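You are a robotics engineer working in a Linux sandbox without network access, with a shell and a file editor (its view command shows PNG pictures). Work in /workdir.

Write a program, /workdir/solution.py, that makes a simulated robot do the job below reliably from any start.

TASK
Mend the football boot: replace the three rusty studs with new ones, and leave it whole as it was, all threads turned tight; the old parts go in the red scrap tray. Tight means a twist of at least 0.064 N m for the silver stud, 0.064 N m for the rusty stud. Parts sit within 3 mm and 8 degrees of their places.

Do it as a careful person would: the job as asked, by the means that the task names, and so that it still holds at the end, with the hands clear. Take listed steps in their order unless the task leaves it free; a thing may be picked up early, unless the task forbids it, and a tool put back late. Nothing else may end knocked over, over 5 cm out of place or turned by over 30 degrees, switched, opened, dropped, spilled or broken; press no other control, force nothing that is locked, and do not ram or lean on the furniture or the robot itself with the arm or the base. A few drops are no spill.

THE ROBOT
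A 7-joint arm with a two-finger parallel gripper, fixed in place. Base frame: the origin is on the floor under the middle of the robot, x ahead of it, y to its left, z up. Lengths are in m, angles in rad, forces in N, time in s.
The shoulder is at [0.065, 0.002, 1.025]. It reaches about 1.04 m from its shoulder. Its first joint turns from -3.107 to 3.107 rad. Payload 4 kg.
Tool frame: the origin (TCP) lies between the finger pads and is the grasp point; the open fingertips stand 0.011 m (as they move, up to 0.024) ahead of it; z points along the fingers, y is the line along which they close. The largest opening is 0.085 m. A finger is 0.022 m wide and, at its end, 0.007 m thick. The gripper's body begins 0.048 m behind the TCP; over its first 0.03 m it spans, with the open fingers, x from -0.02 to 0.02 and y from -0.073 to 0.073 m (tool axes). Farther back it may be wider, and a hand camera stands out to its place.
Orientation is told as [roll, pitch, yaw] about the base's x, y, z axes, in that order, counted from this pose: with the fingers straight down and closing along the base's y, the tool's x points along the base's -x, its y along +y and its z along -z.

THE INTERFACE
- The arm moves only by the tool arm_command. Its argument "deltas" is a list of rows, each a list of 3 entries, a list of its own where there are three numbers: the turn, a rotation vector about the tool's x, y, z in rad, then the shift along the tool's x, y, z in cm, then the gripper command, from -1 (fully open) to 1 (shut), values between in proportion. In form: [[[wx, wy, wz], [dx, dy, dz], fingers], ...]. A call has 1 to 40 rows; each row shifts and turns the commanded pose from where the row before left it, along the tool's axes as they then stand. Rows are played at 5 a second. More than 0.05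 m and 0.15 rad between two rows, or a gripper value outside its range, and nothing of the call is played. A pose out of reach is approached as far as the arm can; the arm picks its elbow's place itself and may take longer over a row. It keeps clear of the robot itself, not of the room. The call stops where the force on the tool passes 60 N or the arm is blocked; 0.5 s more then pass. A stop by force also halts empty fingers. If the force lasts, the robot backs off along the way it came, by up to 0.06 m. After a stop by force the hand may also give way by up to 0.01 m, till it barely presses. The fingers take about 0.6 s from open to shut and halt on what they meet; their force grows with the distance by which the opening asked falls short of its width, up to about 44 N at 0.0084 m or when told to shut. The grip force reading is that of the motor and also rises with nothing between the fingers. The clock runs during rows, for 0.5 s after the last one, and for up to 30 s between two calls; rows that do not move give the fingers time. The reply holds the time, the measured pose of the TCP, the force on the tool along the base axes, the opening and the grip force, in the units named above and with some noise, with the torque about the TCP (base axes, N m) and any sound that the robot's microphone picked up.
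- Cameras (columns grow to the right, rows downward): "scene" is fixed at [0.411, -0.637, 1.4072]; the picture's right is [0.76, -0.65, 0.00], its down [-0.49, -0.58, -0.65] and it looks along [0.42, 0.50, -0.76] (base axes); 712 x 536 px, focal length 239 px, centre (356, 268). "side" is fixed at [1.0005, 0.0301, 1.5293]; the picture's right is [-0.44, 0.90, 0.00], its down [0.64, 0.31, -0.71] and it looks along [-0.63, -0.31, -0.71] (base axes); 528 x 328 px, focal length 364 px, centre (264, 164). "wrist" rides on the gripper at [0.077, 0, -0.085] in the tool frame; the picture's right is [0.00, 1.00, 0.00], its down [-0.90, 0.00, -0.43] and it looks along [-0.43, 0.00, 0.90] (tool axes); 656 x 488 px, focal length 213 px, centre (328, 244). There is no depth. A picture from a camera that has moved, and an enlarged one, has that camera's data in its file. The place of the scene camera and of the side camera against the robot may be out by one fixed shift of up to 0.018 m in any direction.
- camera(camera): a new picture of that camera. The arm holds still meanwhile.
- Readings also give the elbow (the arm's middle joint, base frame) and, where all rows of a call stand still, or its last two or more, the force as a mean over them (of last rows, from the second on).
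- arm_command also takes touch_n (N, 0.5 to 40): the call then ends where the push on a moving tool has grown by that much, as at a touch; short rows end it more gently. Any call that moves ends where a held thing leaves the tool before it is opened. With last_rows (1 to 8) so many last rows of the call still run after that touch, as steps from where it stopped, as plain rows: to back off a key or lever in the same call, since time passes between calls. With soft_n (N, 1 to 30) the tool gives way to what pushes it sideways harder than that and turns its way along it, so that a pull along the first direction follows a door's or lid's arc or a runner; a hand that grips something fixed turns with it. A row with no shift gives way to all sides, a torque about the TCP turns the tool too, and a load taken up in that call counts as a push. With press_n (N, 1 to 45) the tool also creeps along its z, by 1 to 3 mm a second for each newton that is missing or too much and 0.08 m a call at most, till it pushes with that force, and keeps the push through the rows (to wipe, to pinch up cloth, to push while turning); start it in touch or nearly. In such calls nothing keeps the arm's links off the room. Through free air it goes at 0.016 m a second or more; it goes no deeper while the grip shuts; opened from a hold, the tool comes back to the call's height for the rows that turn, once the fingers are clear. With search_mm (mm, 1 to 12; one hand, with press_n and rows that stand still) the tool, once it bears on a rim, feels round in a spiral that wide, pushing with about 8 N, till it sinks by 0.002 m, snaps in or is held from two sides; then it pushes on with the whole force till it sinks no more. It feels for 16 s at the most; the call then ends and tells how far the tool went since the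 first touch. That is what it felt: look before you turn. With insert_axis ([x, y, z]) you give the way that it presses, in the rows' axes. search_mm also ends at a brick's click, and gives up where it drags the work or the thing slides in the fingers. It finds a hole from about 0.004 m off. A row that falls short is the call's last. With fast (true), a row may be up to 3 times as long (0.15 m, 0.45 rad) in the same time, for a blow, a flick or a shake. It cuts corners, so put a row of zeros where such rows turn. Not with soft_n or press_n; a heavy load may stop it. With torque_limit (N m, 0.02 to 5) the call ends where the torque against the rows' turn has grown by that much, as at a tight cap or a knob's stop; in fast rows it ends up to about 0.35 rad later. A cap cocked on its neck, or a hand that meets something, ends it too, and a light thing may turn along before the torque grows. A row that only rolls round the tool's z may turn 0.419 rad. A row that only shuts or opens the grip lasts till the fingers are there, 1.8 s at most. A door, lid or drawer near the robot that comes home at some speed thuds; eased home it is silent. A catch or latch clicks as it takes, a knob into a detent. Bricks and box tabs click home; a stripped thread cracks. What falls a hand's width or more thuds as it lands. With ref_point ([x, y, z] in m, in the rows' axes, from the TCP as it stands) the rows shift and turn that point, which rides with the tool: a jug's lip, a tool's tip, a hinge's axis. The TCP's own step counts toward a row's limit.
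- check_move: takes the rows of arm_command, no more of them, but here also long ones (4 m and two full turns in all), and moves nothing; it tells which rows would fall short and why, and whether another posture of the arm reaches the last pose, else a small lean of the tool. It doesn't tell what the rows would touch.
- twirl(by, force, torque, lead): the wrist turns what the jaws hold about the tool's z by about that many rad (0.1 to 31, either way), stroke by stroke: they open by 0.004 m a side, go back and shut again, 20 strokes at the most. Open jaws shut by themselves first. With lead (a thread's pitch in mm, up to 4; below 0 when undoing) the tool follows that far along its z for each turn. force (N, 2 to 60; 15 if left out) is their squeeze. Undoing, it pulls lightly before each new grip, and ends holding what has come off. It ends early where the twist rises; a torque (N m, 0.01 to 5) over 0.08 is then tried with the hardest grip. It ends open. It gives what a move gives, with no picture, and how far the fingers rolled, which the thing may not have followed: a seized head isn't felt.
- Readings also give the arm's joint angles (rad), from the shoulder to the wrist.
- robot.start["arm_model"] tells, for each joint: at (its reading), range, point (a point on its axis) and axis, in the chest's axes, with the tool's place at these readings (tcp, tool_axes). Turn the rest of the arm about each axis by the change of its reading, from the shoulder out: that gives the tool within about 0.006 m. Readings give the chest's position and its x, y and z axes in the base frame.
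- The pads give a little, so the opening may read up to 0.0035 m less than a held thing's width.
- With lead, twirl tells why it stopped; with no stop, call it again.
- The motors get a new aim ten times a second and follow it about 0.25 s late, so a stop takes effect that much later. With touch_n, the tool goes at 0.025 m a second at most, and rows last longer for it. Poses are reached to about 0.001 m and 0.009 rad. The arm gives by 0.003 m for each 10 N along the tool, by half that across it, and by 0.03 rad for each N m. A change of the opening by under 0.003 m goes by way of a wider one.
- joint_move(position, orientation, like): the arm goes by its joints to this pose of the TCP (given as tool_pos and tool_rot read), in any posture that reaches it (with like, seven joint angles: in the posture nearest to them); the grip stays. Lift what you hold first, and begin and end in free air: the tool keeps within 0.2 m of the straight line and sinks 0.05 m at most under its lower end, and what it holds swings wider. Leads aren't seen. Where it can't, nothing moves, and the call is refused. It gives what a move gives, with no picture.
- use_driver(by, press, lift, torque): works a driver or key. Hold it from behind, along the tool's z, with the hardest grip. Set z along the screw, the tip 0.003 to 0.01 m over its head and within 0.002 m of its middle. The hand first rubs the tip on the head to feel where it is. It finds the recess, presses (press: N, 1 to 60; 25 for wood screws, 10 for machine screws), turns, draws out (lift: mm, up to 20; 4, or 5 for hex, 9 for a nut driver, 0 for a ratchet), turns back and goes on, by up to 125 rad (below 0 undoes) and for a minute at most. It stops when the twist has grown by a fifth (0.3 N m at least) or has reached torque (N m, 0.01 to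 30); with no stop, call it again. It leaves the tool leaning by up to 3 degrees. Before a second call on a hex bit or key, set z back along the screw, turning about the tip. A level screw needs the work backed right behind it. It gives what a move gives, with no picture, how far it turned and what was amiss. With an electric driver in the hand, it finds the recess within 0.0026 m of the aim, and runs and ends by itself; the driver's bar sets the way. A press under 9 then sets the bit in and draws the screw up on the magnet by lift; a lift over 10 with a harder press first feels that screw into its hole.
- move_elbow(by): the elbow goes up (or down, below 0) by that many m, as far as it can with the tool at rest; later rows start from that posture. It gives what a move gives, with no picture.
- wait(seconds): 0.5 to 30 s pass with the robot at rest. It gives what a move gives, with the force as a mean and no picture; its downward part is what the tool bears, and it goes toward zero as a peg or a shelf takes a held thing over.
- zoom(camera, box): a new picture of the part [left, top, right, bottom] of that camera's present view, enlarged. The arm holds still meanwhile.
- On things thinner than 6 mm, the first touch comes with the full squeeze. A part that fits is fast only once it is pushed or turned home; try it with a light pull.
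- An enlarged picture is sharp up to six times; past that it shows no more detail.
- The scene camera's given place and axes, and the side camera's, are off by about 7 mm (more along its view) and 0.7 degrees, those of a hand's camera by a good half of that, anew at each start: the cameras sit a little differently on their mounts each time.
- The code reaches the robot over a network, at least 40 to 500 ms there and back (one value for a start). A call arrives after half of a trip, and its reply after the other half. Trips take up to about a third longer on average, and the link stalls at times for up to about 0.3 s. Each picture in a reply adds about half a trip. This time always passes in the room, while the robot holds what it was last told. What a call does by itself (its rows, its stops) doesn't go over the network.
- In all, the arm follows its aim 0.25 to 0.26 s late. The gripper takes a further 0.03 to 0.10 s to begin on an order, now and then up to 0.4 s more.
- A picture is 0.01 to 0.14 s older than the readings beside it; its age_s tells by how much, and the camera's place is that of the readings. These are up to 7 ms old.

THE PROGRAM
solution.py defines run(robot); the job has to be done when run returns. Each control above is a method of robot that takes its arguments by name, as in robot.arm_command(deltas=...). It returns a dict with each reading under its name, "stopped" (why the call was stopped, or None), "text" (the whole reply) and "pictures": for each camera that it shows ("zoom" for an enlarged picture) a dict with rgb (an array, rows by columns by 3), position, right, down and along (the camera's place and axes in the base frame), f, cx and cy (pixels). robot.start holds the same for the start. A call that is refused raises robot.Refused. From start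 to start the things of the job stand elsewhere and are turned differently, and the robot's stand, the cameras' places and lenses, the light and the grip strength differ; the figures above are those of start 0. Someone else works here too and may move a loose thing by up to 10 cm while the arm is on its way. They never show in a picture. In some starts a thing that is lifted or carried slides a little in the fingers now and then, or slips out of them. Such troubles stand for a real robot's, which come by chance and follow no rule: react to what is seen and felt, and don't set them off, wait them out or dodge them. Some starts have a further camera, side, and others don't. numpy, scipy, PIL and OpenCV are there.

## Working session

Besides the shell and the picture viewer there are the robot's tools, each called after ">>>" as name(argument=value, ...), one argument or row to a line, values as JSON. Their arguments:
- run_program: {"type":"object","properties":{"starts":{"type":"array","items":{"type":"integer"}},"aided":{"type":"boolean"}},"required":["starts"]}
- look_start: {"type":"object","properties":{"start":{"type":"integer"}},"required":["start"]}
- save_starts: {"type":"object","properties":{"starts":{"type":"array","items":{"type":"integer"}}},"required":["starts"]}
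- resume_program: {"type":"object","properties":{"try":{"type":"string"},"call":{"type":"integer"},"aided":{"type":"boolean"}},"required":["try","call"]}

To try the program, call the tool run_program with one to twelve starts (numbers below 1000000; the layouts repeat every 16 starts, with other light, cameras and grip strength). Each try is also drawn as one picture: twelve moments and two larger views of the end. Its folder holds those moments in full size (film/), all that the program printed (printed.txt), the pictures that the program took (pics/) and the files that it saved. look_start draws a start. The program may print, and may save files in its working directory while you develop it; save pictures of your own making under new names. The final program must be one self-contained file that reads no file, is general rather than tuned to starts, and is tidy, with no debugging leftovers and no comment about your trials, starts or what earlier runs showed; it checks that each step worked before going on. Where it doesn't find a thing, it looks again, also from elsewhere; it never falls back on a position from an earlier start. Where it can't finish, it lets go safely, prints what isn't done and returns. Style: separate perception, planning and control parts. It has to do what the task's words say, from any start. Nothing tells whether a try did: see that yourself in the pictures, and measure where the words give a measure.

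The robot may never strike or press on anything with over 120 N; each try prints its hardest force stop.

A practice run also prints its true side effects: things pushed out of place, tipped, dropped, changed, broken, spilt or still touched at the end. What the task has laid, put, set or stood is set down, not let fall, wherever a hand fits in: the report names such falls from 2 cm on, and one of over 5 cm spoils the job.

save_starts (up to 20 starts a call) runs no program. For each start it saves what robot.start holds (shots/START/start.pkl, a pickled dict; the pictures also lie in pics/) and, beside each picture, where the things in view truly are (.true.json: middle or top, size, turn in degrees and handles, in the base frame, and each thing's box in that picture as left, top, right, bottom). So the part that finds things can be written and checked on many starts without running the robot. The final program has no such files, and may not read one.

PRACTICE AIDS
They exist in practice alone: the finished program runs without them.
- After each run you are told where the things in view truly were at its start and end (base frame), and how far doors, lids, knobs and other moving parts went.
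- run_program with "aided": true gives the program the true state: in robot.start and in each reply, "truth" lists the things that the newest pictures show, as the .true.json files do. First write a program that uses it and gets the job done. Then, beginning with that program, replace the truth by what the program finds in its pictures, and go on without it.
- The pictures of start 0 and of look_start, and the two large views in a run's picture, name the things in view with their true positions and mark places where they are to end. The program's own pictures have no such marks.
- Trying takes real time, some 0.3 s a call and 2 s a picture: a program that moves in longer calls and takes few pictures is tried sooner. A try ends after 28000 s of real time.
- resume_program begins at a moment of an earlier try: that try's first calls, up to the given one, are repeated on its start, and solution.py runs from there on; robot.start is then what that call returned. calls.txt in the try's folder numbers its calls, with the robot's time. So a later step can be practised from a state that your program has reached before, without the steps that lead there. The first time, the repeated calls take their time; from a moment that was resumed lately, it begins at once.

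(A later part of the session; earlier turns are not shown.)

```bash
cd /workdir && cat parts/50_job.py
```

```text
# ======================================================================================
# The job
# ======================================================================================

@dataclass(frozen=True, eq=False)
class Loose:
    """A stud that has been found lying about, with the low steps that may be around it."""
    pose: Pose
    kind: str
    steps: np.ndarray

    @property
    def middle(self):
        return self.pose.apply(STUD_MIDDLE)


class Bench:
    """What is known of the work bench, and the looks that keep it up to date."""
    EYE_LEVEL = 0.175          # the camera's height over the sockets when it looks round
    SURE = 0.43                # the score from which a fit is taken to be a stud

    def __init__(self, arm, reach):
        self.arm = arm
        self.reach = reach
        self.boot = None
        self.tray = None
        self.sockets = ["unseen"] * len(SOCKETS)
        self.loose = []
        self.scrap = []
        self.open_places = []
        self.held = None

    def height(self, over_sockets):
        return self.boot.p[2] + over_sockets

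    def socket(self, k):
        return self.boot.apply(SOCKETS[k])

    def studded(self, but=None):
        return [k for k, content in enumerate(self.sockets) if content != "empty" and k != but]

    def space(self, but=None):
        """The obstacles, leaving out the stud in one socket or one loose stud."""
        blocks = boot_blocks(self.boot, self.studded(but))
        blocks += [stud_block(stud.middle, 11 * MM) for stud in self.loose if stud is not but]
        if self.tray is not None:
            blocks += tray_blocks(self.tray) + [stud_block(place, 11 * MM) for place in self.scrap]
        return Space(blocks, self.height(BOARD_LEVEL) + 30 * MM)

    def travel(self, goal):
        body = hand_points(self.arm.opening, self.held)
        stopped = self.arm.follow(route(self.reach, self.space(), body, self.arm.pose, goal))
        if stopped:
            raise Trouble(f"a move was stopped: {stopped}")

    def station(self, bearing, radius, lean):
        """A pose high over the bench, with the camera leant away from the robot."""
        point = self.reach.shoulder + radius * level(bearing) + 0.08 * UP
        return self.reach.compose(point, 0.0, -lean * level(bearing + math.pi / 2))

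    def straighten(self):
        """Lifts the hand and brings the arm back to its usual posture."""
        arm = self.arm
        bearing = self.reach.bearing(arm.pose.p)
        station = self.station(bearing, 0.5, 0.25)
        arm.follow([self.reach.leant_in(Pose(at_height(arm.pose.p, station.p[2] - 0.08), arm.pose.R))])
        arm.unfold(station, bearing)

    def eye(self, point):
        return at_height(point, self.height(self.EYE_LEVEL))

    def stand_to_see(self, target, offset=np.zeros(3), spin=None, lean=np.zeros(3)):
        """Brings the camera to eye level, by an offset beside a target; False if it can't."""
        spin = self.reach.split(self.arm.pose)[0] if spin is None else spin
        pose = viewpoint(self.reach, self.eye(target + offset), target, spin, lean)
        if pose is not None:
            self.travel(pose)
        return pose is not None

    # ---- the boot

    def sweep_for_boot(self):
        """Looks round the robot until the boot shows; returns its rough pose."""
        arm, reach = self.arm, self.reach
        bearing = np.clip(reach.bearing(arm.pose.p), -0.6, 0.6)
        arm.unfold(self.station(bearing, 0.5, 0.25), bearing)
        for radius, lean, span in ((0.5, 0.25, 1.0), (0.55, 0.45, 1.5), (0.42, 0.1, 2.5)):
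            stops = [bearing, *np.arange(-span, span + 0.1, 0.5)]
            while stops:
                goal = stops.pop(np.argmin(np.abs(np.subtract(stops, bearing))))
                way = np.linspace(bearing, goal, 2 + int(abs(goal - bearing) / 0.07))
                arm.follow(reach.glide(arm.pose, self.station(bearing, radius, lean))
                           + [self.station(b, radius, lean) for b in way])
                bearing = goal
                boot = spot_boot(arm.picture())
                if boot is not None:
                    return boot
        raise Trouble("the boot is not to be seen")

    def boot_picture(self):
        return self.arm.picture(self.boot.apply(grid([-0.17, 0.17], [-0.08, 0.08])))

    def find_boot(self):
        """Finds the boot, and on it the error with which the camera is mounted."""
        self.boot = self.sweep_for_boot()
        self.stand_to_see(self.boot.p, spin=0.0)
        self.boot = spot_boot(self.arm.picture()) or self.boot
        out = level(self.reach.bearing(self.boot.p))
        left = np.cross(UP, out)
        views = []
        for spin, offset, lean in ((0.0, -0.09 * out, -0.5 * left),
                                   (-1.2, -0.05 * left - 0.03 * out, 0.4 * out - 0.1 * left),
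                                   (-2.0, -0.05 * out, 0.0 * out),
                                   (0.0, 0.04 * out, 0.0 * out),
                                   (1.2, 0.05 * left - 0.03 * out, -0.4 * out - 0.1 * left),
                                   (2.0, -0.05 * out, 0.0 * out)):
            if self.stand_to_see(self.boot.p, offset, spin, lean):
                views.append(self.boot_picture())
        fit = calibrate(views, self.boot) if len(views) >= 4 else None
        if fit is None:
            self.boot = None
            raise Trouble("the boot could not be measured")
        self.boot, self.arm.mount = fit
        self.sockets = [max(("rusty", "silver", "empty"), key=votes.count) for votes
                        in zip(*(socket_contents(view, self.boot) for view in views))]

    def look_at_boot(self):
        """Brings the boot's pose up to date from above; returns the view."""
        for offset in [np.zeros(3)] + [0.1 * level(a) for a in range(0, 6, 2)]:
            if self.stand_to_see(self.boot.p, offset):
                rough = spot_boot(self.arm.picture())
                if rough is not None:
                    self.boot = Pose(at_height(rough.p, self.boot.p[2]), rough.R)
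                    view = self.boot_picture()
                    if self.confirm_boot(view):
                        return view
        raise Trouble("the boot is not where it was")

    def confirm_boot(self, view):
        """Whether a view shows the boot about where it is thought to be; refines its pose."""
        boot, _, share = fit_boot(view, self.boot, self.studded(), self.held)
        if share > 0.6:
            self.boot = boot
        return share > 0.6

    # ---- the tray

    def look_at_tray(self):
        """Finds the tray, measures it from above and notes the rusty studs in it."""
        board = self.height(BOARD_LEVEL)
        stations = [self.boot.apply(np.array([x, y, BOARD_LEVEL]))
                    for x, y in ((-0.25, 0), (0, 0.15), (0, -0.15), (0.3, 0), (-0.4, -0.15))]
        for station in ([] if self.tray is None else [self.tray.p]) + stations:
            if not self.stand_to_see(station, spin=0.0):
                continue
            for tray, _ in red_patches(self.arm.picture(), board)[:2]:
                for _ in range(2):
                    if not self.stand_to_see(tray.p, spin=0.0):
                        break
                    view = self.arm.picture(tray.apply(grid([-0.11, 0.11], [-0.1, 0.1])))
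                    for tray, whole in red_patches(view, board)[:1]:
                        if whole:
                            self.tray, self.scrap = tray, scrap_in_tray(view, tray)
                            return
        raise Trouble("the scrap tray is not to be seen")

    # ---- loose studs

    def inspect(self, place, levels):
        """Looks at a place from up to three sides; returns the stud that is there, or None."""
        space, views, offsets = self.space(), [], []
        point = at_height(place, self.height(max(levels)) + 0.012)
        options = [np.zeros(3)] + [r * level(a * math.pi / 4) for r in (0.06, 0.13) for a in range(8)]
        options = [o * (self.eye(point) - point)[2] / 0.28 for o in options]
        options = [o for o in options if space.in_sight(self.eye(point + o), point)]
        while options and len(views) < 3:
            spread = [min((np.linalg.norm(o - used) for used in offsets), default=0) for o in options]
            offset = options.pop(int(np.argmax(spread)))
            if self.stand_to_see(point, offset):
                offsets.append(offset)
                views.append(self.arm.picture(point + square(35)[::70, ::70]))
        if len(views) < 2:
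            return None
        stud, score = fit_loose(views, place, [self.height(z) for z in levels])
        if score < self.SURE:
            return None
        ground = stud.apply(STUD)[:, 2].min()
        on_table = ground < self.height(BOARD_LEVEL) - 7 * MM
        steps = steps_around(views[0], stud, ground)
        steps[:, 2] = self.height(BOARD_LEVEL if on_table else PLATE_LEVEL)
        return Loose(stud, stud_kind(views, stud), steps)

    def note(self, stud):
        if stud is not None:
            self.loose = [s for s in self.loose if apart(s.middle, stud.middle) > 15 * MM] + [stud]

    def at_large(self, kind):
        """The loose studs of a kind that still have to be taken somewhere."""
        return [stud for stud in self.loose if stud.kind == kind
                and not (kind == "rusty" and self.tray is not None and in_tray(self.tray, stud.middle))]

    def survey(self, stations, kind, wanted):
        """Looks the bench over from some stations until so many loose studs are known."""
        views, spots = [], []
        for station in stations:
            middle = at_height(station, self.height(BOARD_LEVEL + 0.018))
            places = middle + grid(np.arange(-175, 176) * MM, np.arange(-130, 131) * MM) @ self.boot.R.T
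            if self.stand_to_see(middle, spin=0.0):
                views.append(self.arm.picture(places[::130, ::175]))
                sole = self.boot.apply(cuboid((-138, 138), (-45, 45), (0, 15), 300))
                spots += [(strength, place) for strength, place in stud_spots(views[-1], places, kind)
                          if not (covered(views[-1], sole, views[-1].project(place))
                                  and on_sole(0.9 * self.boot.local(views[-1].on_level(
                                      views[-1].project(place), self.height(8 * MM)))))]
        tried = []
        for _, place in sorted(spots, key=lambda spot: -spot[0]):
            if len(self.at_large(kind)) >= wanted or len(tried) >= 14:
                break
            known = tried + [stud.middle for stud in self.loose]
            if (all(apart(place, other) > 18 * MM for other in known)
                    and apart(place, self.reach.shoulder) < 0.88):
                tried.append(place)
                self.note(self.inspect(place, (TABLE_LEVEL, BOARD_LEVEL, PLATE_LEVEL)))
        return views

    def search(self, kind, wanted, near=None):
        """Looks for loose studs, first near a place if one is given, then ever more widely."""
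        def stations(xs, ys):
            rows = [[self.boot.apply(np.array([x, y, 0.0])) for x in xs] for y in ys]
            return [station for k, row in enumerate(rows) for station in row[::(-1) ** k]]

        if near is not None:
            for place in strays_on_sole(self.look_at_boot(), self.boot, self.studded()):
                self.note(self.inspect(place, (SOLE_LEVEL,)))
            if len(self.at_large(kind)) < wanted:
                side = self.boot.R[:, 1] * math.copysign(0.06, self.boot.local(near)[1])
                self.survey([near + side], kind, wanted)
        if len(self.at_large(kind)) < wanted:
            views = self.survey(stations((-0.25, 0.05, 0.35), (-0.125, 0.105)), kind, wanted)
            self.open_places = open_places(views, self.boot)
        if len(self.at_large(kind)) < wanted:
            self.survey(stations((-0.4, -0.1, 0.2, 0.48), (-0.23, -0.01, 0.21)), kind, wanted)


class Job:
    """The steps of the repair, and which of them comes next."""
    TIGHTENING_TORQUE = 0.13
    ATTEMPTS = 5

    def __init__(self, robot):
        self.arm = Arm(robot)
        self.reach = Reach(robot.start)
        self.bench = Bench(self.arm, self.reach)
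        self.held_kind = None
        self.last_held_at = None
        self.removed = 0
        self.checked = False
        self.failed_grasps = []
        self.failures = collections.Counter()

    # ---- handling

    def approach(self, goal, stride=4 * MM):
        """Feels its way to a nearby pose; returns whether something was touched."""
        return self.arm.feel(self.reach.glide(self.arm.pose, goal, 0.012), stride)

    def back_off(self, direction=None):
        pose = self.arm.pose
        goal = hovering(self.reach, pose, -pose.axis if direction is None else direction)
        self.arm.follow(self.reach.glide(pose, goal, 0.008))

    def take(self, kind, held):
        """Lifts the stud that the fingers have shut on."""
        self.bench.held, self.held_kind = in_jaws(held), kind
        self.last_held_at = self.arm.pose.p
        self.back_off(unit(UP - self.arm.pose.axis))
        self.check_hold()

    def check_hold(self):
        if not self.arm.holding:
            raise Trouble("the stud has slipped out of the fingers")

    def measure_hold(self):
        """Looks how the stud sits between the fingers now."""
        bench = self.bench
        self.check_hold()
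        view = self.arm.picture(self.arm.pose.apply(bench.held.apply(2 * STUD)))
        held, score = fit_held(view, bench.held)
        if score > 0.3:
            bench.held = held

    def let_go(self):
        self.arm.open(APPROACH_OPENING)
        self.bench.held = None
        self.back_off()

    def pick_up(self, stud):
        arm, bench = self.arm, self.bench
        if apart(stud.middle, bench.boot.p) < 0.25:
            bench.look_at_boot()
        failed = [pose for pose in self.failed_grasps if apart(pose.p, stud.middle) < 0.03]
        grasp = plan_grasp(self.reach, bench.space(but=stud), stud.pose, stud.steps,
                           stud.kind == "silver", failed)
        arm.open(APPROACH_OPENING)
        bench.travel(hovering(self.reach, grasp, -grasp.axis))
        bench.loose.remove(stud)
        self.last_held_at = stud.middle
        pose, score = fit_again(arm.picture(stud.middle + square(25)[::50, ::50]), stud.pose)
        if score < 0.3:
            raise Trouble("a stud is no longer where it was seen")
        grasp = grasp.shifted(pose.p - stud.pose.p)
        arm.settle(hovering(self.reach, grasp, -grasp.axis))
        if self.approach(grasp) and np.linalg.norm(arm.pose.p - grasp.p) > 2 * MM:
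            self.failed_grasps.append(grasp)
            raise Trouble("the hand touched something on its way to a stud")
        arm.shut()
        if not arm.holding:
            self.failed_grasps.append(grasp)
            raise Trouble("the fingers missed the stud")
        self.take(stud.kind, arm.pose.inverse() @ pose)
        self.measure_hold()

    def hover_to_place(self, attitude, places, most_tilt):
        """Carries the stud over the best of some places; returns it and the hand's heading."""
        bench = self.bench
        plan = plan_placement(self.reach, bench.space(), self.arm.pose, bench.held, attitude,
                              places, most_tilt)
        if plan is not None:
            pose = resting_pose(self.reach, bench.held, attitude, plan[1], plan[0])
            bench.travel(hovering(self.reach, pose, UP))
            self.measure_hold()
        return plan

    def lower(self, attitude, heading, place):
        """Lowers the held stud till it touches; returns how far over the place that was."""
        pose = resting_pose(self.reach, self.bench.held, attitude, heading, place)
        close = hovering(self.reach, pose, UP, 4 * MM)
        if not self.approach(close):
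            self.arm.settle(close)
            self.check_hold()
            if not self.approach(pose.shifted(-5 * MM * UP), 1 * MM):
                self.check_hold()
                raise Trouble("there was nothing to set the stud on")
        self.check_hold()
        return self.arm.pose.p[2] - pose.p[2]

    # ---- the old studs

    def hover_over_socket(self, k):
        """Brings the open hand over the stud in a socket; returns that stud's pose."""
        arm, bench = self.arm, self.bench
        arm.open(APPROACH_OPENING)
        for again in (False, True):
            if again:
                bench.look_at_boot()
            bench.travel(hovering(self.reach, self.turning_pose(k, 0.0), UP))
            if bench.confirm_boot(bench.boot_picture()):
                return fit_in_socket(arm.picture(bench.socket(k) + 2 * STUD), bench.socket(k))
        raise Trouble("the boot is not where it was")

    def turning_pose(self, k, rise):
        """The hand's pose for turning the stud that stands so much over its seat in a socket."""
        base = self.bench.socket(k) + rise * UP
        pose = self.reach.compose(base + (fingertip(2 * STUD_RADIUS) + 2.5 * MM) * UP, 0.0)
        return self.reach.leant_in(pose, base)

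    def close_in(self, k, rise):
        pose = self.turning_pose(k, rise)
        self.arm.settle(hovering(self.reach, pose, UP))
        if self.approach(pose) and self.arm.pose.p[2] > pose.p[2] + 2 * MM:
            raise Trouble("the hand touched something on its way to a socket")
        self.arm.settle(pose)

    def unscrew(self, k):
        arm, bench = self.arm, self.bench
        bench.look_at_boot()
        for _ in range(5):
            stud, score = self.hover_over_socket(k)
            rise = np.clip(stud.p[2] - bench.height(0), 0.0, SHANK_LENGTH)
            if score < 0.3 and socket_contents(bench.look_at_boot(), bench.boot)[k] == "empty":
                bench.sockets[k], self.last_held_at = "empty", bench.socket(k)
                self.removed += 1
                raise Trouble("an old stud has fallen from its socket")
            self.close_in(k, rise)
            if "still held" in arm.twirl(-24.0, 30)[1]:
                bench.sockets[k] = "empty"
                self.removed += 1
                arm.shut()
                self.take("rusty", Pose((fingertip(arm.opening) + 4 * MM) * UP, FINGERS_DOWN))
                return arm.unwind()
            self.back_off(UP)
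            arm.unwind()
        raise Trouble("an old stud does not come off")

    def scrap(self):
        """Sets the rusty stud in the hand down in the tray, away from the others."""
        arm, bench = self.arm, self.bench
        bench.look_at_tray()
        places = bench.tray.apply(grid([-0.032, 0.0, 0.032], [0.0, -0.018, 0.018], TRAY_FLOOR))
        places = sorted(places.reshape(-1, 3), key=lambda place: apart(place, bench.tray.p) / 4
                        - min([apart(place, other) for other in bench.scrap] + [0.03]))
        plan = self.hover_to_place("as held", places, 0.4)
        if plan is None:
            raise Trouble("the tray is out of reach")
        if not tray_is_there(arm.picture(), bench.tray):
            raise Trouble("the tray is no longer where it was seen")
        if self.lower("as held", plan[1], plan[0]) > 12 * MM:
            raise Trouble("something is in the way in the tray")
        self.let_go()
        self.last_held_at = plan[0]
        bench.look_at_tray()

    def retrieve(self):
        """Takes up a rusty stud that has gone astray."""
        bench = self.bench
        bench.look_at_tray()
        if len(bench.scrap) < self.removed:
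            if not bench.at_large("rusty"):
                bench.search("rusty", 1, self.last_held_at)
            if not bench.at_large("rusty"):
                raise Trouble("a rusty stud is not to be found")
            self.pick_up(bench.at_large("rusty")[0])

    # ---- the new studs

    def fetch(self):
        """Takes up a new stud: the ones that stand first, to make room around the others."""
        bench = self.bench
        wanted = bench.sockets.count("empty")
        if len(bench.at_large("silver")) < wanted:
            bench.search("silver", wanted, self.last_held_at)
        studs = sorted(bench.at_large("silver"), key=lambda stud: -stud.pose.axis[2])
        if not studs:
            raise Trouble("no new stud is to be found")
        self.pick_up(studs[self.failures["fetch", wanted] // 2 % len(studs)])

    def bring_new(self):
        """Sets the new stud in the hand into a socket, or down where it can be taken better."""
        bench = self.bench
        if slant(bench.held) < SOCKET_LEAN + 0.06:
            bench.look_at_boot()
            empty = [k for k, content in enumerate(bench.sockets) if content == "empty"]
            for k in sorted(empty, key=lambda k: -apart(bench.socket(k), self.reach.shoulder)):
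                plan = self.hover_to_place("upright", [bench.socket(k)], 0.06)
                if plan is not None:
                    return self.insert(k, plan[1])
        self.regrasp()

    def regrasp(self):
        """Stands the held stud on the open board or, failing that, lays it down there."""
        bench = self.bench
        space = bench.space()
        places = sorted((place for place in bench.open_places
                         if space.distance(place + 0.01 * UP) > 0.04),
                        key=lambda place: apart(place, self.arm.pose.p))[:120]
        for attitude in ["upright"] * (slant(bench.held) < STANDING_LEAN + 0.1) + ["lying"]:
            plan = self.hover_to_place(attitude, places, 0.02)
            if plan is not None:
                place, heading = plan
                if self.lower(attitude, heading, place) > 5 * MM:
                    bench.open_places = [p for p in bench.open_places if apart(p, place) > 0.05]
                    raise Trouble("something is in the way on the board")
                self.let_go()
                self.last_held_at = place
                return bench.note(bench.inspect(place, (BOARD_LEVEL,)))
        raise Trouble("there is no room to set a stud down")

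    def insert(self, k, heading):
        arm, bench = self.arm, self.bench
        if not bench.confirm_boot(bench.boot_picture()):
            raise Trouble("the boot is not where it was")
        if self.lower("upright", heading, bench.socket(k)) > 3 * MM:
            raise Trouble("something is in the way over a socket")
        self.measure_hold()
        if apart((arm.pose @ bench.held).apply(-SHANK_LENGTH * UP), bench.socket(k)) > 1.6 * MM:
            raise Trouble("the stud has missed its socket")
        bench.sockets[k] = "started"
        self.last_held_at = bench.socket(k)
        self.let_go()

    def tighten(self, k):
        """Screws home the new stud that stands in a socket."""
        arm, bench = self.arm, self.bench
        tight = False
        for _ in range(6):
            stud, score = self.hover_over_socket(k)
            rise = stud.p[2] - bench.height(0)
            if score < 0.3 or apart(stud.p, bench.socket(k)) > 2 * MM:
                bench.sockets[k] = "empty"
                raise Trouble("the new stud does not stand in its socket")
            if tight and rise < 1.2 * MM:
                bench.sockets[k] = "silver"
                return
            self.close_in(k, np.clip(rise, 0.0, SHANK_LENGTH))
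            tight = "torque asked for" in arm.twirl(24.0, 15, torque=self.TIGHTENING_TORQUE)[1]
            self.back_off(UP)
            arm.unwind()
        raise Trouble("a new stud does not go home")

    # ---- the whole

    def take_stock(self):
        self.bench.look_at_tray()
        self.bench.search("silver", self.bench.sockets.count("rusty"))

    def steps_due(self):
        """The steps that are still to do, the most pressing first: (name, action) pairs."""
        bench = self.bench
        if bench.boot is None:
            yield ("find the boot",), bench.find_boot
            return
        if bench.held is not None:
            if self.held_kind == "rusty":
                yield ("scrap", self.removed), self.scrap
            else:
                yield ("set in", bench.sockets.count("empty")), self.bring_new
            return
        if bench.tray is None:
            yield ("take stock",), self.take_stock
        if len(bench.scrap) < self.removed:
            yield ("retrieve", len(bench.scrap)), self.retrieve
        for content, action in (("started", self.tighten), ("rusty", self.unscrew)):
            for k in range(len(SOCKETS)):
                if bench.sockets[k] == content:
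                    yield (action.__name__, k), functools.partial(action, k)
        if "empty" in bench.sockets:
            yield ("fetch", bench.sockets.count("empty")), self.fetch

    def recover(self):
        """Frees the hand after a step has gone wrong, and notes if the stud has left it."""
        arm, bench = self.arm, self.bench
        if bench.held is not None and not arm.holding:
            bench.held, self.last_held_at = None, arm.pose.p
        if bench.held is None:
            arm.open(max(arm.opening, APPROACH_OPENING))
        if bench.boot is not None and arm.pose.p[2] < bench.height(0.06):
            self.back_off(unit(UP - arm.pose.axis))
        if arm.strained:
            bench.straighten()

    def run(self):
        for _ in range(100):
            due = [(name, action) for name, action in self.steps_due()
                   if self.failures[name] < self.ATTEMPTS]
            if not due:
                break
            name, action = due[0]
            try:
                action()
            except Trouble as trouble:
                self.failures[name] += 1
                print(f"{name[0]}: {trouble}")
                self.recover()
        self.bench.look_at_boot()
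        print(self.bench.sockets, self.removed, len(self.bench.scrap))


def run(robot):
    Job(robot).run()
```

```bash
cd /workdir && cat parts/20_view.py parts/21_boot.py parts/22_tray.py
```

```text
# ======================================================================================
# Perception: pictures and outlines
# ======================================================================================

class View:
    """A picture from the hand's camera.  `mount` is the camera's mounting error in its
    own axes: three shifts and a rotation vector."""

    def __init__(self, picture, mount, tool=None, opening=FULL_OPENING):
        self.picture = picture
        self.tool = tool
        self.opening = opening
        self.rgb = np.asarray(picture["rgb"], np.float32)
        self.f = picture["f"]
        self.centre = np.array([picture["cx"], picture["cy"]]) - 0.5
        self.set_mount(mount)

    def set_mount(self, mount):
        axes = np.array([self.picture[k] for k in ("right", "down", "along")], float)
        self.position = np.asarray(self.picture["position"], float) + mount[:3] @ axes
        self.axes = turn(mount[3:]) @ axes

    def depth(self, points):
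        return (points - self.position) @ self.axes[2]

    def project(self, points):
        c = (points - self.position) @ self.axes.T
        return self.centre + self.f * c[..., :2] / np.maximum(c[..., 2:], 1e-3)

    def ray(self, pixels):
        xy = (np.asarray(pixels, float) - self.centre) / self.f
        return np.concatenate([xy, np.ones_like(xy[..., :1])], axis=-1) @ self.axes

    def on_level(self, pixels, z):
        """Where the rays through these pixels meet the horizontal plane at z."""
        ray = self.ray(pixels)
        return self.position + ray * ((z - self.position[2]) / ray[..., 2:])

    def scale(self, point):
        """Pixels per metre at a point."""
        return self.f / max(self.depth(point), 1e-3)

    def free(self):
        """An image that is 1 where neither the hand nor the picture's border is in the way."""
        free = np.zeros(self.rgb.shape[:2], np.float32)
        free[3:-3, 3:-3] = 1
        for part in finger_parts(self.opening) + [PALM]:
            corners = np.clip(self.project(self.tool.apply(part)), -2e4, 2e4)
            cv2.fillConvexPoly(free, corners[hull_indices(corners)].astype(np.int32), 0)
        margin = 1 + 2 * round(0.8 * MM * self.scale(self.tool.p))
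        return cv2.erode(free, np.ones((margin, margin), np.uint8))

    def shows(self, pixels):
        return sample(self.free, pixels) > 0.5


def sample(image, pixels):
    """Interpolated values of an image at an array of (column, row) places."""
    flat = np.asarray(pixels, np.float32).reshape(-1, 2)
    rows = -(-len(flat) // 1024)
    grid = np.resize(flat, (rows, 1024, 2))
    values = cv2.remap(image, grid, None, cv2.INTER_LINEAR, borderMode=cv2.BORDER_REPLICATE)
    return values.reshape(rows * 1024, -1)[:len(flat)].reshape(pixels.shape[:-1] + image.shape[2:])


def blur(image, sigma):
    return cv2.GaussianBlur(image, (0, 0), sigma)


def hull_indices(pixels):
    return cv2.convexHull(pixels.astype(np.float32), returnPoints=False).ravel()


def outline(view, points, spacing):
    """The outline of a convex solid in a view: points on the solid about `spacing`
    apart, and the outward normals there in the picture."""
    pixels = view.project(points)
    ring = hull_indices(pixels)
    ring = np.append(ring, ring[0])
    steps = np.diff(pixels[ring], axis=0)
    lengths = np.linalg.norm(steps, axis=1) + 1e-9
    run = np.concatenate([[0.0], np.cumsum(lengths)])
    count = max(8, int(run[-1] / (spacing * view.scale(points.mean(axis=0)))))
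    at = (np.arange(count) + 0.5) * run[-1] / count
    k = np.searchsorted(run, at) - 1
    share = ((at - run[k]) / lengths[k])[:, None]
    on_solid = points[ring[k]] * (1 - share) + points[ring[k + 1]] * share
    return on_solid, steps[k][:, ::-1] * [1, -1] / lengths[k, None]


def covered(view, points, pixels, margin=0.0):
    """Which pixels lie within the outline of a convex solid, widened by `margin` pixels."""
    corners = view.project(points)
    corners = corners[hull_indices(corners)]
    steps = np.roll(corners, -1, axis=0) - corners
    normals = steps[:, ::-1] * [1, -1] / (np.linalg.norm(steps, axis=1, keepdims=True) + 1e-9)
    return (pixels @ normals.T - (corners * normals).sum(axis=1)).max(axis=-1) < margin


def find_edges(image, pixels, normals, reach, signed=False):
    """Search along each normal, `reach` pixels either way, for the strongest edge.
    With `signed`, only edges that get brighter outward count.
    Returns the edges' places and strengths."""
    offsets = np.arange(-reach - 1.0, reach + 1.01, 0.5)
    profile = sample(image, pixels[:, None] + offsets[:, None] * normals[:, None])
    slope = profile[:, 2:] - profile[:, :-2]
    if not signed:
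        slope = np.linalg.norm(slope, axis=2)
    offsets = offsets[1:-1]
    best = 1 + np.argmax((slope * (1 - 0.3 * (offsets / reach) ** 2))[:, 1:-1], axis=1)
    before, peak, after = (slope[np.arange(len(best)), best + i] for i in (-1, 0, 1))
    shift = np.clip(0.5 * (before - after) / np.minimum(before - 2 * peak + after, -1e-6), -1, 1)
    return pixels + (offsets[best] + 0.5 * shift)[:, None] * normals, peak


# ======================================================================================
# Perception: the boot
# ======================================================================================

def blueness(rgb):
    return (rgb[..., 2] - rgb[..., 0]) / (rgb[..., 2] + rgb[..., 0] + 20)


def on_sole(points):
    """Which points, given in the boot's frame, lie within the sole's outline."""
    x, left, right = SOLE_EDGES.T
    return ((points[..., 1] < np.interp(points[..., 0], x, left))
            & (points[..., 1] > np.interp(points[..., 0], x, right)))


def sole_likeness(view, boot):
    """How well a pose explains the picture: white on the sole, but not around it."""
    points = grid(np.arange(-0.15, 0.151, 0.005), np.arange(-0.06, 0.061, 0.004), SOLE_LEVEL)
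    points = points[view.shows(view.project(boot.apply(points)))]
    pixels = view.project(boot.apply(points))
    white = on_sole(points)
    for solid in [STRIPE] + [HEAD + socket for socket in SOCKETS]:
        white &= ~covered(view, boot.apply(solid), pixels)
    if white.sum() < 300:
        return 0.0
    return np.corrcoef(white, sample(view.rgb, pixels).min(axis=1) + 1e-3 * pixels[:, 0])[0, 1]


def spot_boot(view):
    """A rough pose of the boot, from the blue stripe on its white sole; or None."""
    labels, count = ndimage.label(blueness(blur(view.rgb, 0.6)) > 0.2)
    found = [(0.6, None)]
    for label in np.flatnonzero(np.bincount(labels.ravel())[1:] > 60) + 1:
        pixels = np.argwhere(labels == label)[:, ::-1]
        if view.ray(pixels)[:, 2].max() > -0.2:
            continue
        points = view.on_level(pixels, view.position[2] - 1.0)
        middle = points.mean(axis=0)
        _, spread, axes = np.linalg.svd(points - middle, full_matrices=False)
        if 3.5 < spread[0] / (spread[1] + 1e-9) < 8:
            drop = 0.278 * STRIPE_LENGTH / (spread[0] / math.sqrt(len(points)))
            middle = view.position + (middle - view.position) * drop
            for forward in (axes[0], -axes[0]):
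                boot = Pose.flat(middle, azimuth_of(forward))
                boot = boot.shifted(-boot.R @ STRIPE_MIDDLE)
                found.append((sole_likeness(view, boot), boot))
    return max(found, key=lambda entry: entry[0])[1]


def boot_edges(view, boot, reach, hidden=()):
    """Edges of the stripe and of the sockets' rings against the white sole.
    Returns the points of the model, the pixels found for them and the normals there,
    and the number of points that were in view."""
    brightness = blur(view.rgb[..., :2].mean(axis=2), 0.8)
    beside = boot.apply(STRIPE_MIDDLE + (STRIPE - STRIPE_MIDDLE) * [1.1, 2.0, 0])
    white = np.percentile(sample(brightness, view.project(beside)), 70)
    solids = [STRIPE] + [SOCKET_RING + socket for socket in SOCKETS]
    points, normals = map(np.vstack, zip(*(outline(view, boot.apply(s), 1.5 * MM) for s in solids)))
    pixels = view.project(points)
    seen = view.shows(pixels)
    for solid in hidden:
        seen &= ~covered(view, solid, pixels, 1.0)
    scale = view.scale(boot.p)
    edges, strength = find_edges(brightness, pixels, normals, max(reach * scale, 2.0), signed=True)
    good = seen & (strength > 0.03 * white)
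    good &= sample(brightness, edges + normals * max(2.0, 1.5 * MM * scale)) > 0.6 * white
    return (boot.local(points[good]), edges[good], normals[good]), seen.sum()


def edge_gaps(view, pose, edges):
    """By how many pixels the edges of a model at a pose miss those that were found."""
    points, pixels, normals = edges
    return ((view.project(pose.apply(points)) - pixels) * normals).sum(axis=1)


def fit_boot(view, boot, studded, held=None, keep_level=True):
    """Refines the boot's pose in one view.  Returns it with its edges and with the share
    of the visible edges that it explains."""
    free = np.array([1, 1, not keep_level, 1]) * MM
    for reach in (6 * MM, 4 * MM, 2 * MM, 1.2 * MM):
        hidden = [boot.apply(HEAD + SOCKETS[k]) for k in studded]
        if held is not None:
            hidden.append((view.tool @ held).apply(1.2 * STUD))
        edges, seen = boot_edges(view, boot, reach, hidden)
        if len(edges[0]) < 25:
            return boot, edges, 0.0

        def moved(x, start=boot):
            return Pose.flat(start.p + (x * free)[:3], start.heading + 10 * (x * free)[3])

        boot = moved(least_squares(lambda x: np.append(edge_gaps(view, moved(x), edges), 0.2 * x),
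                                   np.zeros(4), loss="soft_l1", f_scale=0.5).x)
    close = np.abs(edge_gaps(view, boot, edges)) < max(0.4 * MM * view.scale(boot.p), 0.6)
    return boot, edges, close.sum() / seen


def calibrate(views, rough):
    """The boot's pose and the camera's mounting error, from views from several sides."""
    used, found = [], []
    for view in views:
        boot = spot_boot(view)
        if boot is not None:
            boot, edges, share = fit_boot(view, boot, range(len(SOCKETS)), keep_level=False)
            if share > 0.5:
                used.append(view)
                found.append(edges)
    if len(used) < len(views) - 1:
        return None

    def gaps(x):
        for view in used:
            view.set_mount(x[4:] * MM)
        boot = Pose.flat(rough.p + x[:3] * MM, rough.heading + x[3] * MM)
        return np.concatenate([edge_gaps(v, boot, e) for v, e in zip(used, found)] + [x[4:] / 10])

    fit = least_squares(gaps, np.zeros(10), loss="soft_l1", f_scale=0.5)
    misses = np.split(np.abs(fit.fun), np.cumsum([len(edges[0]) for edges in found]))[:-1]
    if max(np.median(miss) for miss in misses) > 0.7:
        return None
    return Pose.flat(rough.p + fit.x[:3] * MM, rough.heading + fit.x[3] * MM), fit.x[4:] * MM


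def rustiness(rgb):
    return (rgb[..., 0] - rgb[..., 1]) / (rgb[..., 0] + rgb[..., 1] + 10)


def socket_contents(view, boot):
    """For each socket: "rusty", "silver" or "empty"; None where the view doesn't show it."""
    contents = []
    for socket in SOCKETS:
        top, rim = (view.project(boot.apply(socket + lathe([ring]))) for ring in ((18, 3), (0, 7)))
        if view.shows(top).mean() < 0.8 or view.shows(rim).mean() < 0.8:
            contents.append(None)
        elif (blueness(sample(view.rgb, rim)) > 0.2).mean() > 0.6:
            contents.append("empty")
        else:
            contents.append("rusty" if np.median(rustiness(sample(view.rgb, top))) > 0.2 else "silver")
    return contents


# ======================================================================================
# Perception: the tray and the ground
# ======================================================================================

def redness(rgb):
    others = rgb[..., 1:].max(axis=-1)
    return (rgb[..., 0] - others) / (rgb[..., 0] + others + 10)


def red_patches(view, board_z):
    """Red areas that may be the tray or part of it, the largest first.  Each comes as the
    pose that the tray would have, and whether it has the tray's full size."""
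    red = (redness(blur(view.rgb, 0.8)) > 0.3).astype(np.uint8)
    patches = []
    for contour in cv2.findContours(red, cv2.RETR_EXTERNAL, cv2.CHAIN_APPROX_NONE)[0]:
        if len(contour) < 40 or view.ray(contour[:, 0])[:, 2].max() > -0.25:
            continue
        rim = (view.on_level(contour[:, 0], board_z + TRAY_RIM)[:, :2] / MM).astype(np.float32)
        area = cv2.contourArea(rim) * MM ** 2 / (4 * TRAY_HALF.prod())
        middle, size, degrees = cv2.minAreaRect(rim)
        heading = math.radians(degrees + 90 * (size[1] > size[0]))
        whole = np.abs(np.sort(size)[::-1] * MM - 2 * TRAY_HALF).max() < 9 * MM
        if 0.3 < area < 2.0:
            patches.append((area, Pose.flat(at_height(np.multiply(middle, MM), board_z), heading), whole))
    return [patch[1:] for patch in sorted(patches, key=lambda patch: -patch[0])]


def in_tray(tray, point, margin=0.0):
    return bool((np.abs(tray.local(point)[:2]) < TRAY_HALF - margin).all())


def tray_is_there(view, tray):
    """Whether the picture is red all round inside the place where the tray's rim should be."""
    inside = cuboid((-56, 56), (-46, 46), (20, 20), 6)
    pixels = view.project(tray.apply(inside[(np.abs(inside[:, :2]) > [0.05, 0.04]).any(axis=1)]))
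    rgb = sample(view.rgb, pixels)[view.shows(pixels)]
    yellowness = np.maximum(rgb[:, 1] - rgb[:, 2], 0) / (rgb[:, 0] + rgb[:, 1] + 10)
    return len(rgb) > 20 and (redness(rgb) - 1.5 * yellowness > 0.1).mean() > 0.85


def ground_marks(view, points):
    """For a grid of points 1 mm apart: the colour there without its brightness, whether
    there is a sharp edge, and whether the point is in view."""
    pixels = view.project(points)
    image = np.log(sample(blur(view.rgb, 0.4 * MM * view.scale(points.mean(axis=(0, 1)))), pixels) + 10)
    sharp = np.abs(blur(image, 0.7) - blur(image, 2.0)).max(axis=2) > 0.045
    return -np.diff(blur(image, 1.0), axis=2), sharp, view.shows(pixels)


class Steps:
    """Where the ground around a stud has an edge or another colour than just beside it,
    and so may be a step higher, up to `top`."""
    SPAN = 60

    def __init__(self, view, stud, top):
        self.middle = at_height(stud.apply(STUD_MIDDLE), top)
        around = square(self.SPAN)
        points = at_height(self.middle, stud.apply(STUD)[:, 2].min()) + around
        tint, sharp, seen = ground_marks(view, points)
        seen &= ~covered(view, stud.apply(STUD), view.project(points), 3 * MM * view.scale(stud.p))
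        beside = seen & (np.linalg.norm(around, axis=2) < 16 * MM)
        usual = np.median(tint[beside], axis=0) if beside.any() else tint
        other = np.linalg.norm(tint - usual, axis=2) > 0.14
        labels, _ = ndimage.label(seen & (other | sharp), np.ones((3, 3)))
        step = (labels > 0) & (np.bincount(labels.ravel())[labels] > 30)
        step[0, 0] = True
        self.distances = MM * (ndimage.distance_transform_edt(~step)
                               - ndimage.distance_transform_edt(step)).astype(np.float32)

    def clearance(self, points):
        """How far the low ones of some points keep from the steps; negative on a step."""
        low = points[points[:, 2] < self.middle[2] + 1 * MM] - self.middle
        return sample(self.distances, low[:, :2] / MM + self.SPAN).min() if len(low) else math.inf


def open_places(views, boot):
    """Places on the board that the boot stands on with nothing else within 3.5 cm."""
    around = grid(np.arange(-400, 401) * MM, np.arange(-250, 251) * MM, BOARD_LEVEL)
    points = boot.apply(around)
    marks = [ground_marks(view, points) for view in views]
    from_plate = (np.abs(around[..., :2]) - [0.14, 0.06]).max(axis=2)
    beside = (from_plate > 0.01) & (from_plate < 0.04)
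    wood = np.median(np.vstack([tint[seen & beside] for tint, _, seen in marks]), axis=0)
    plain = np.zeros(points.shape[:2], bool)
    for tint, sharp, seen in marks:
        alike = seen & ~sharp & (np.linalg.norm(tint - wood, axis=2) < 0.14)
        plain |= ndimage.distance_transform_edt(np.pad(alike, 1))[1:-1, 1:-1] > 35
    return points[::20, ::20][plain[::20, ::20]]
```

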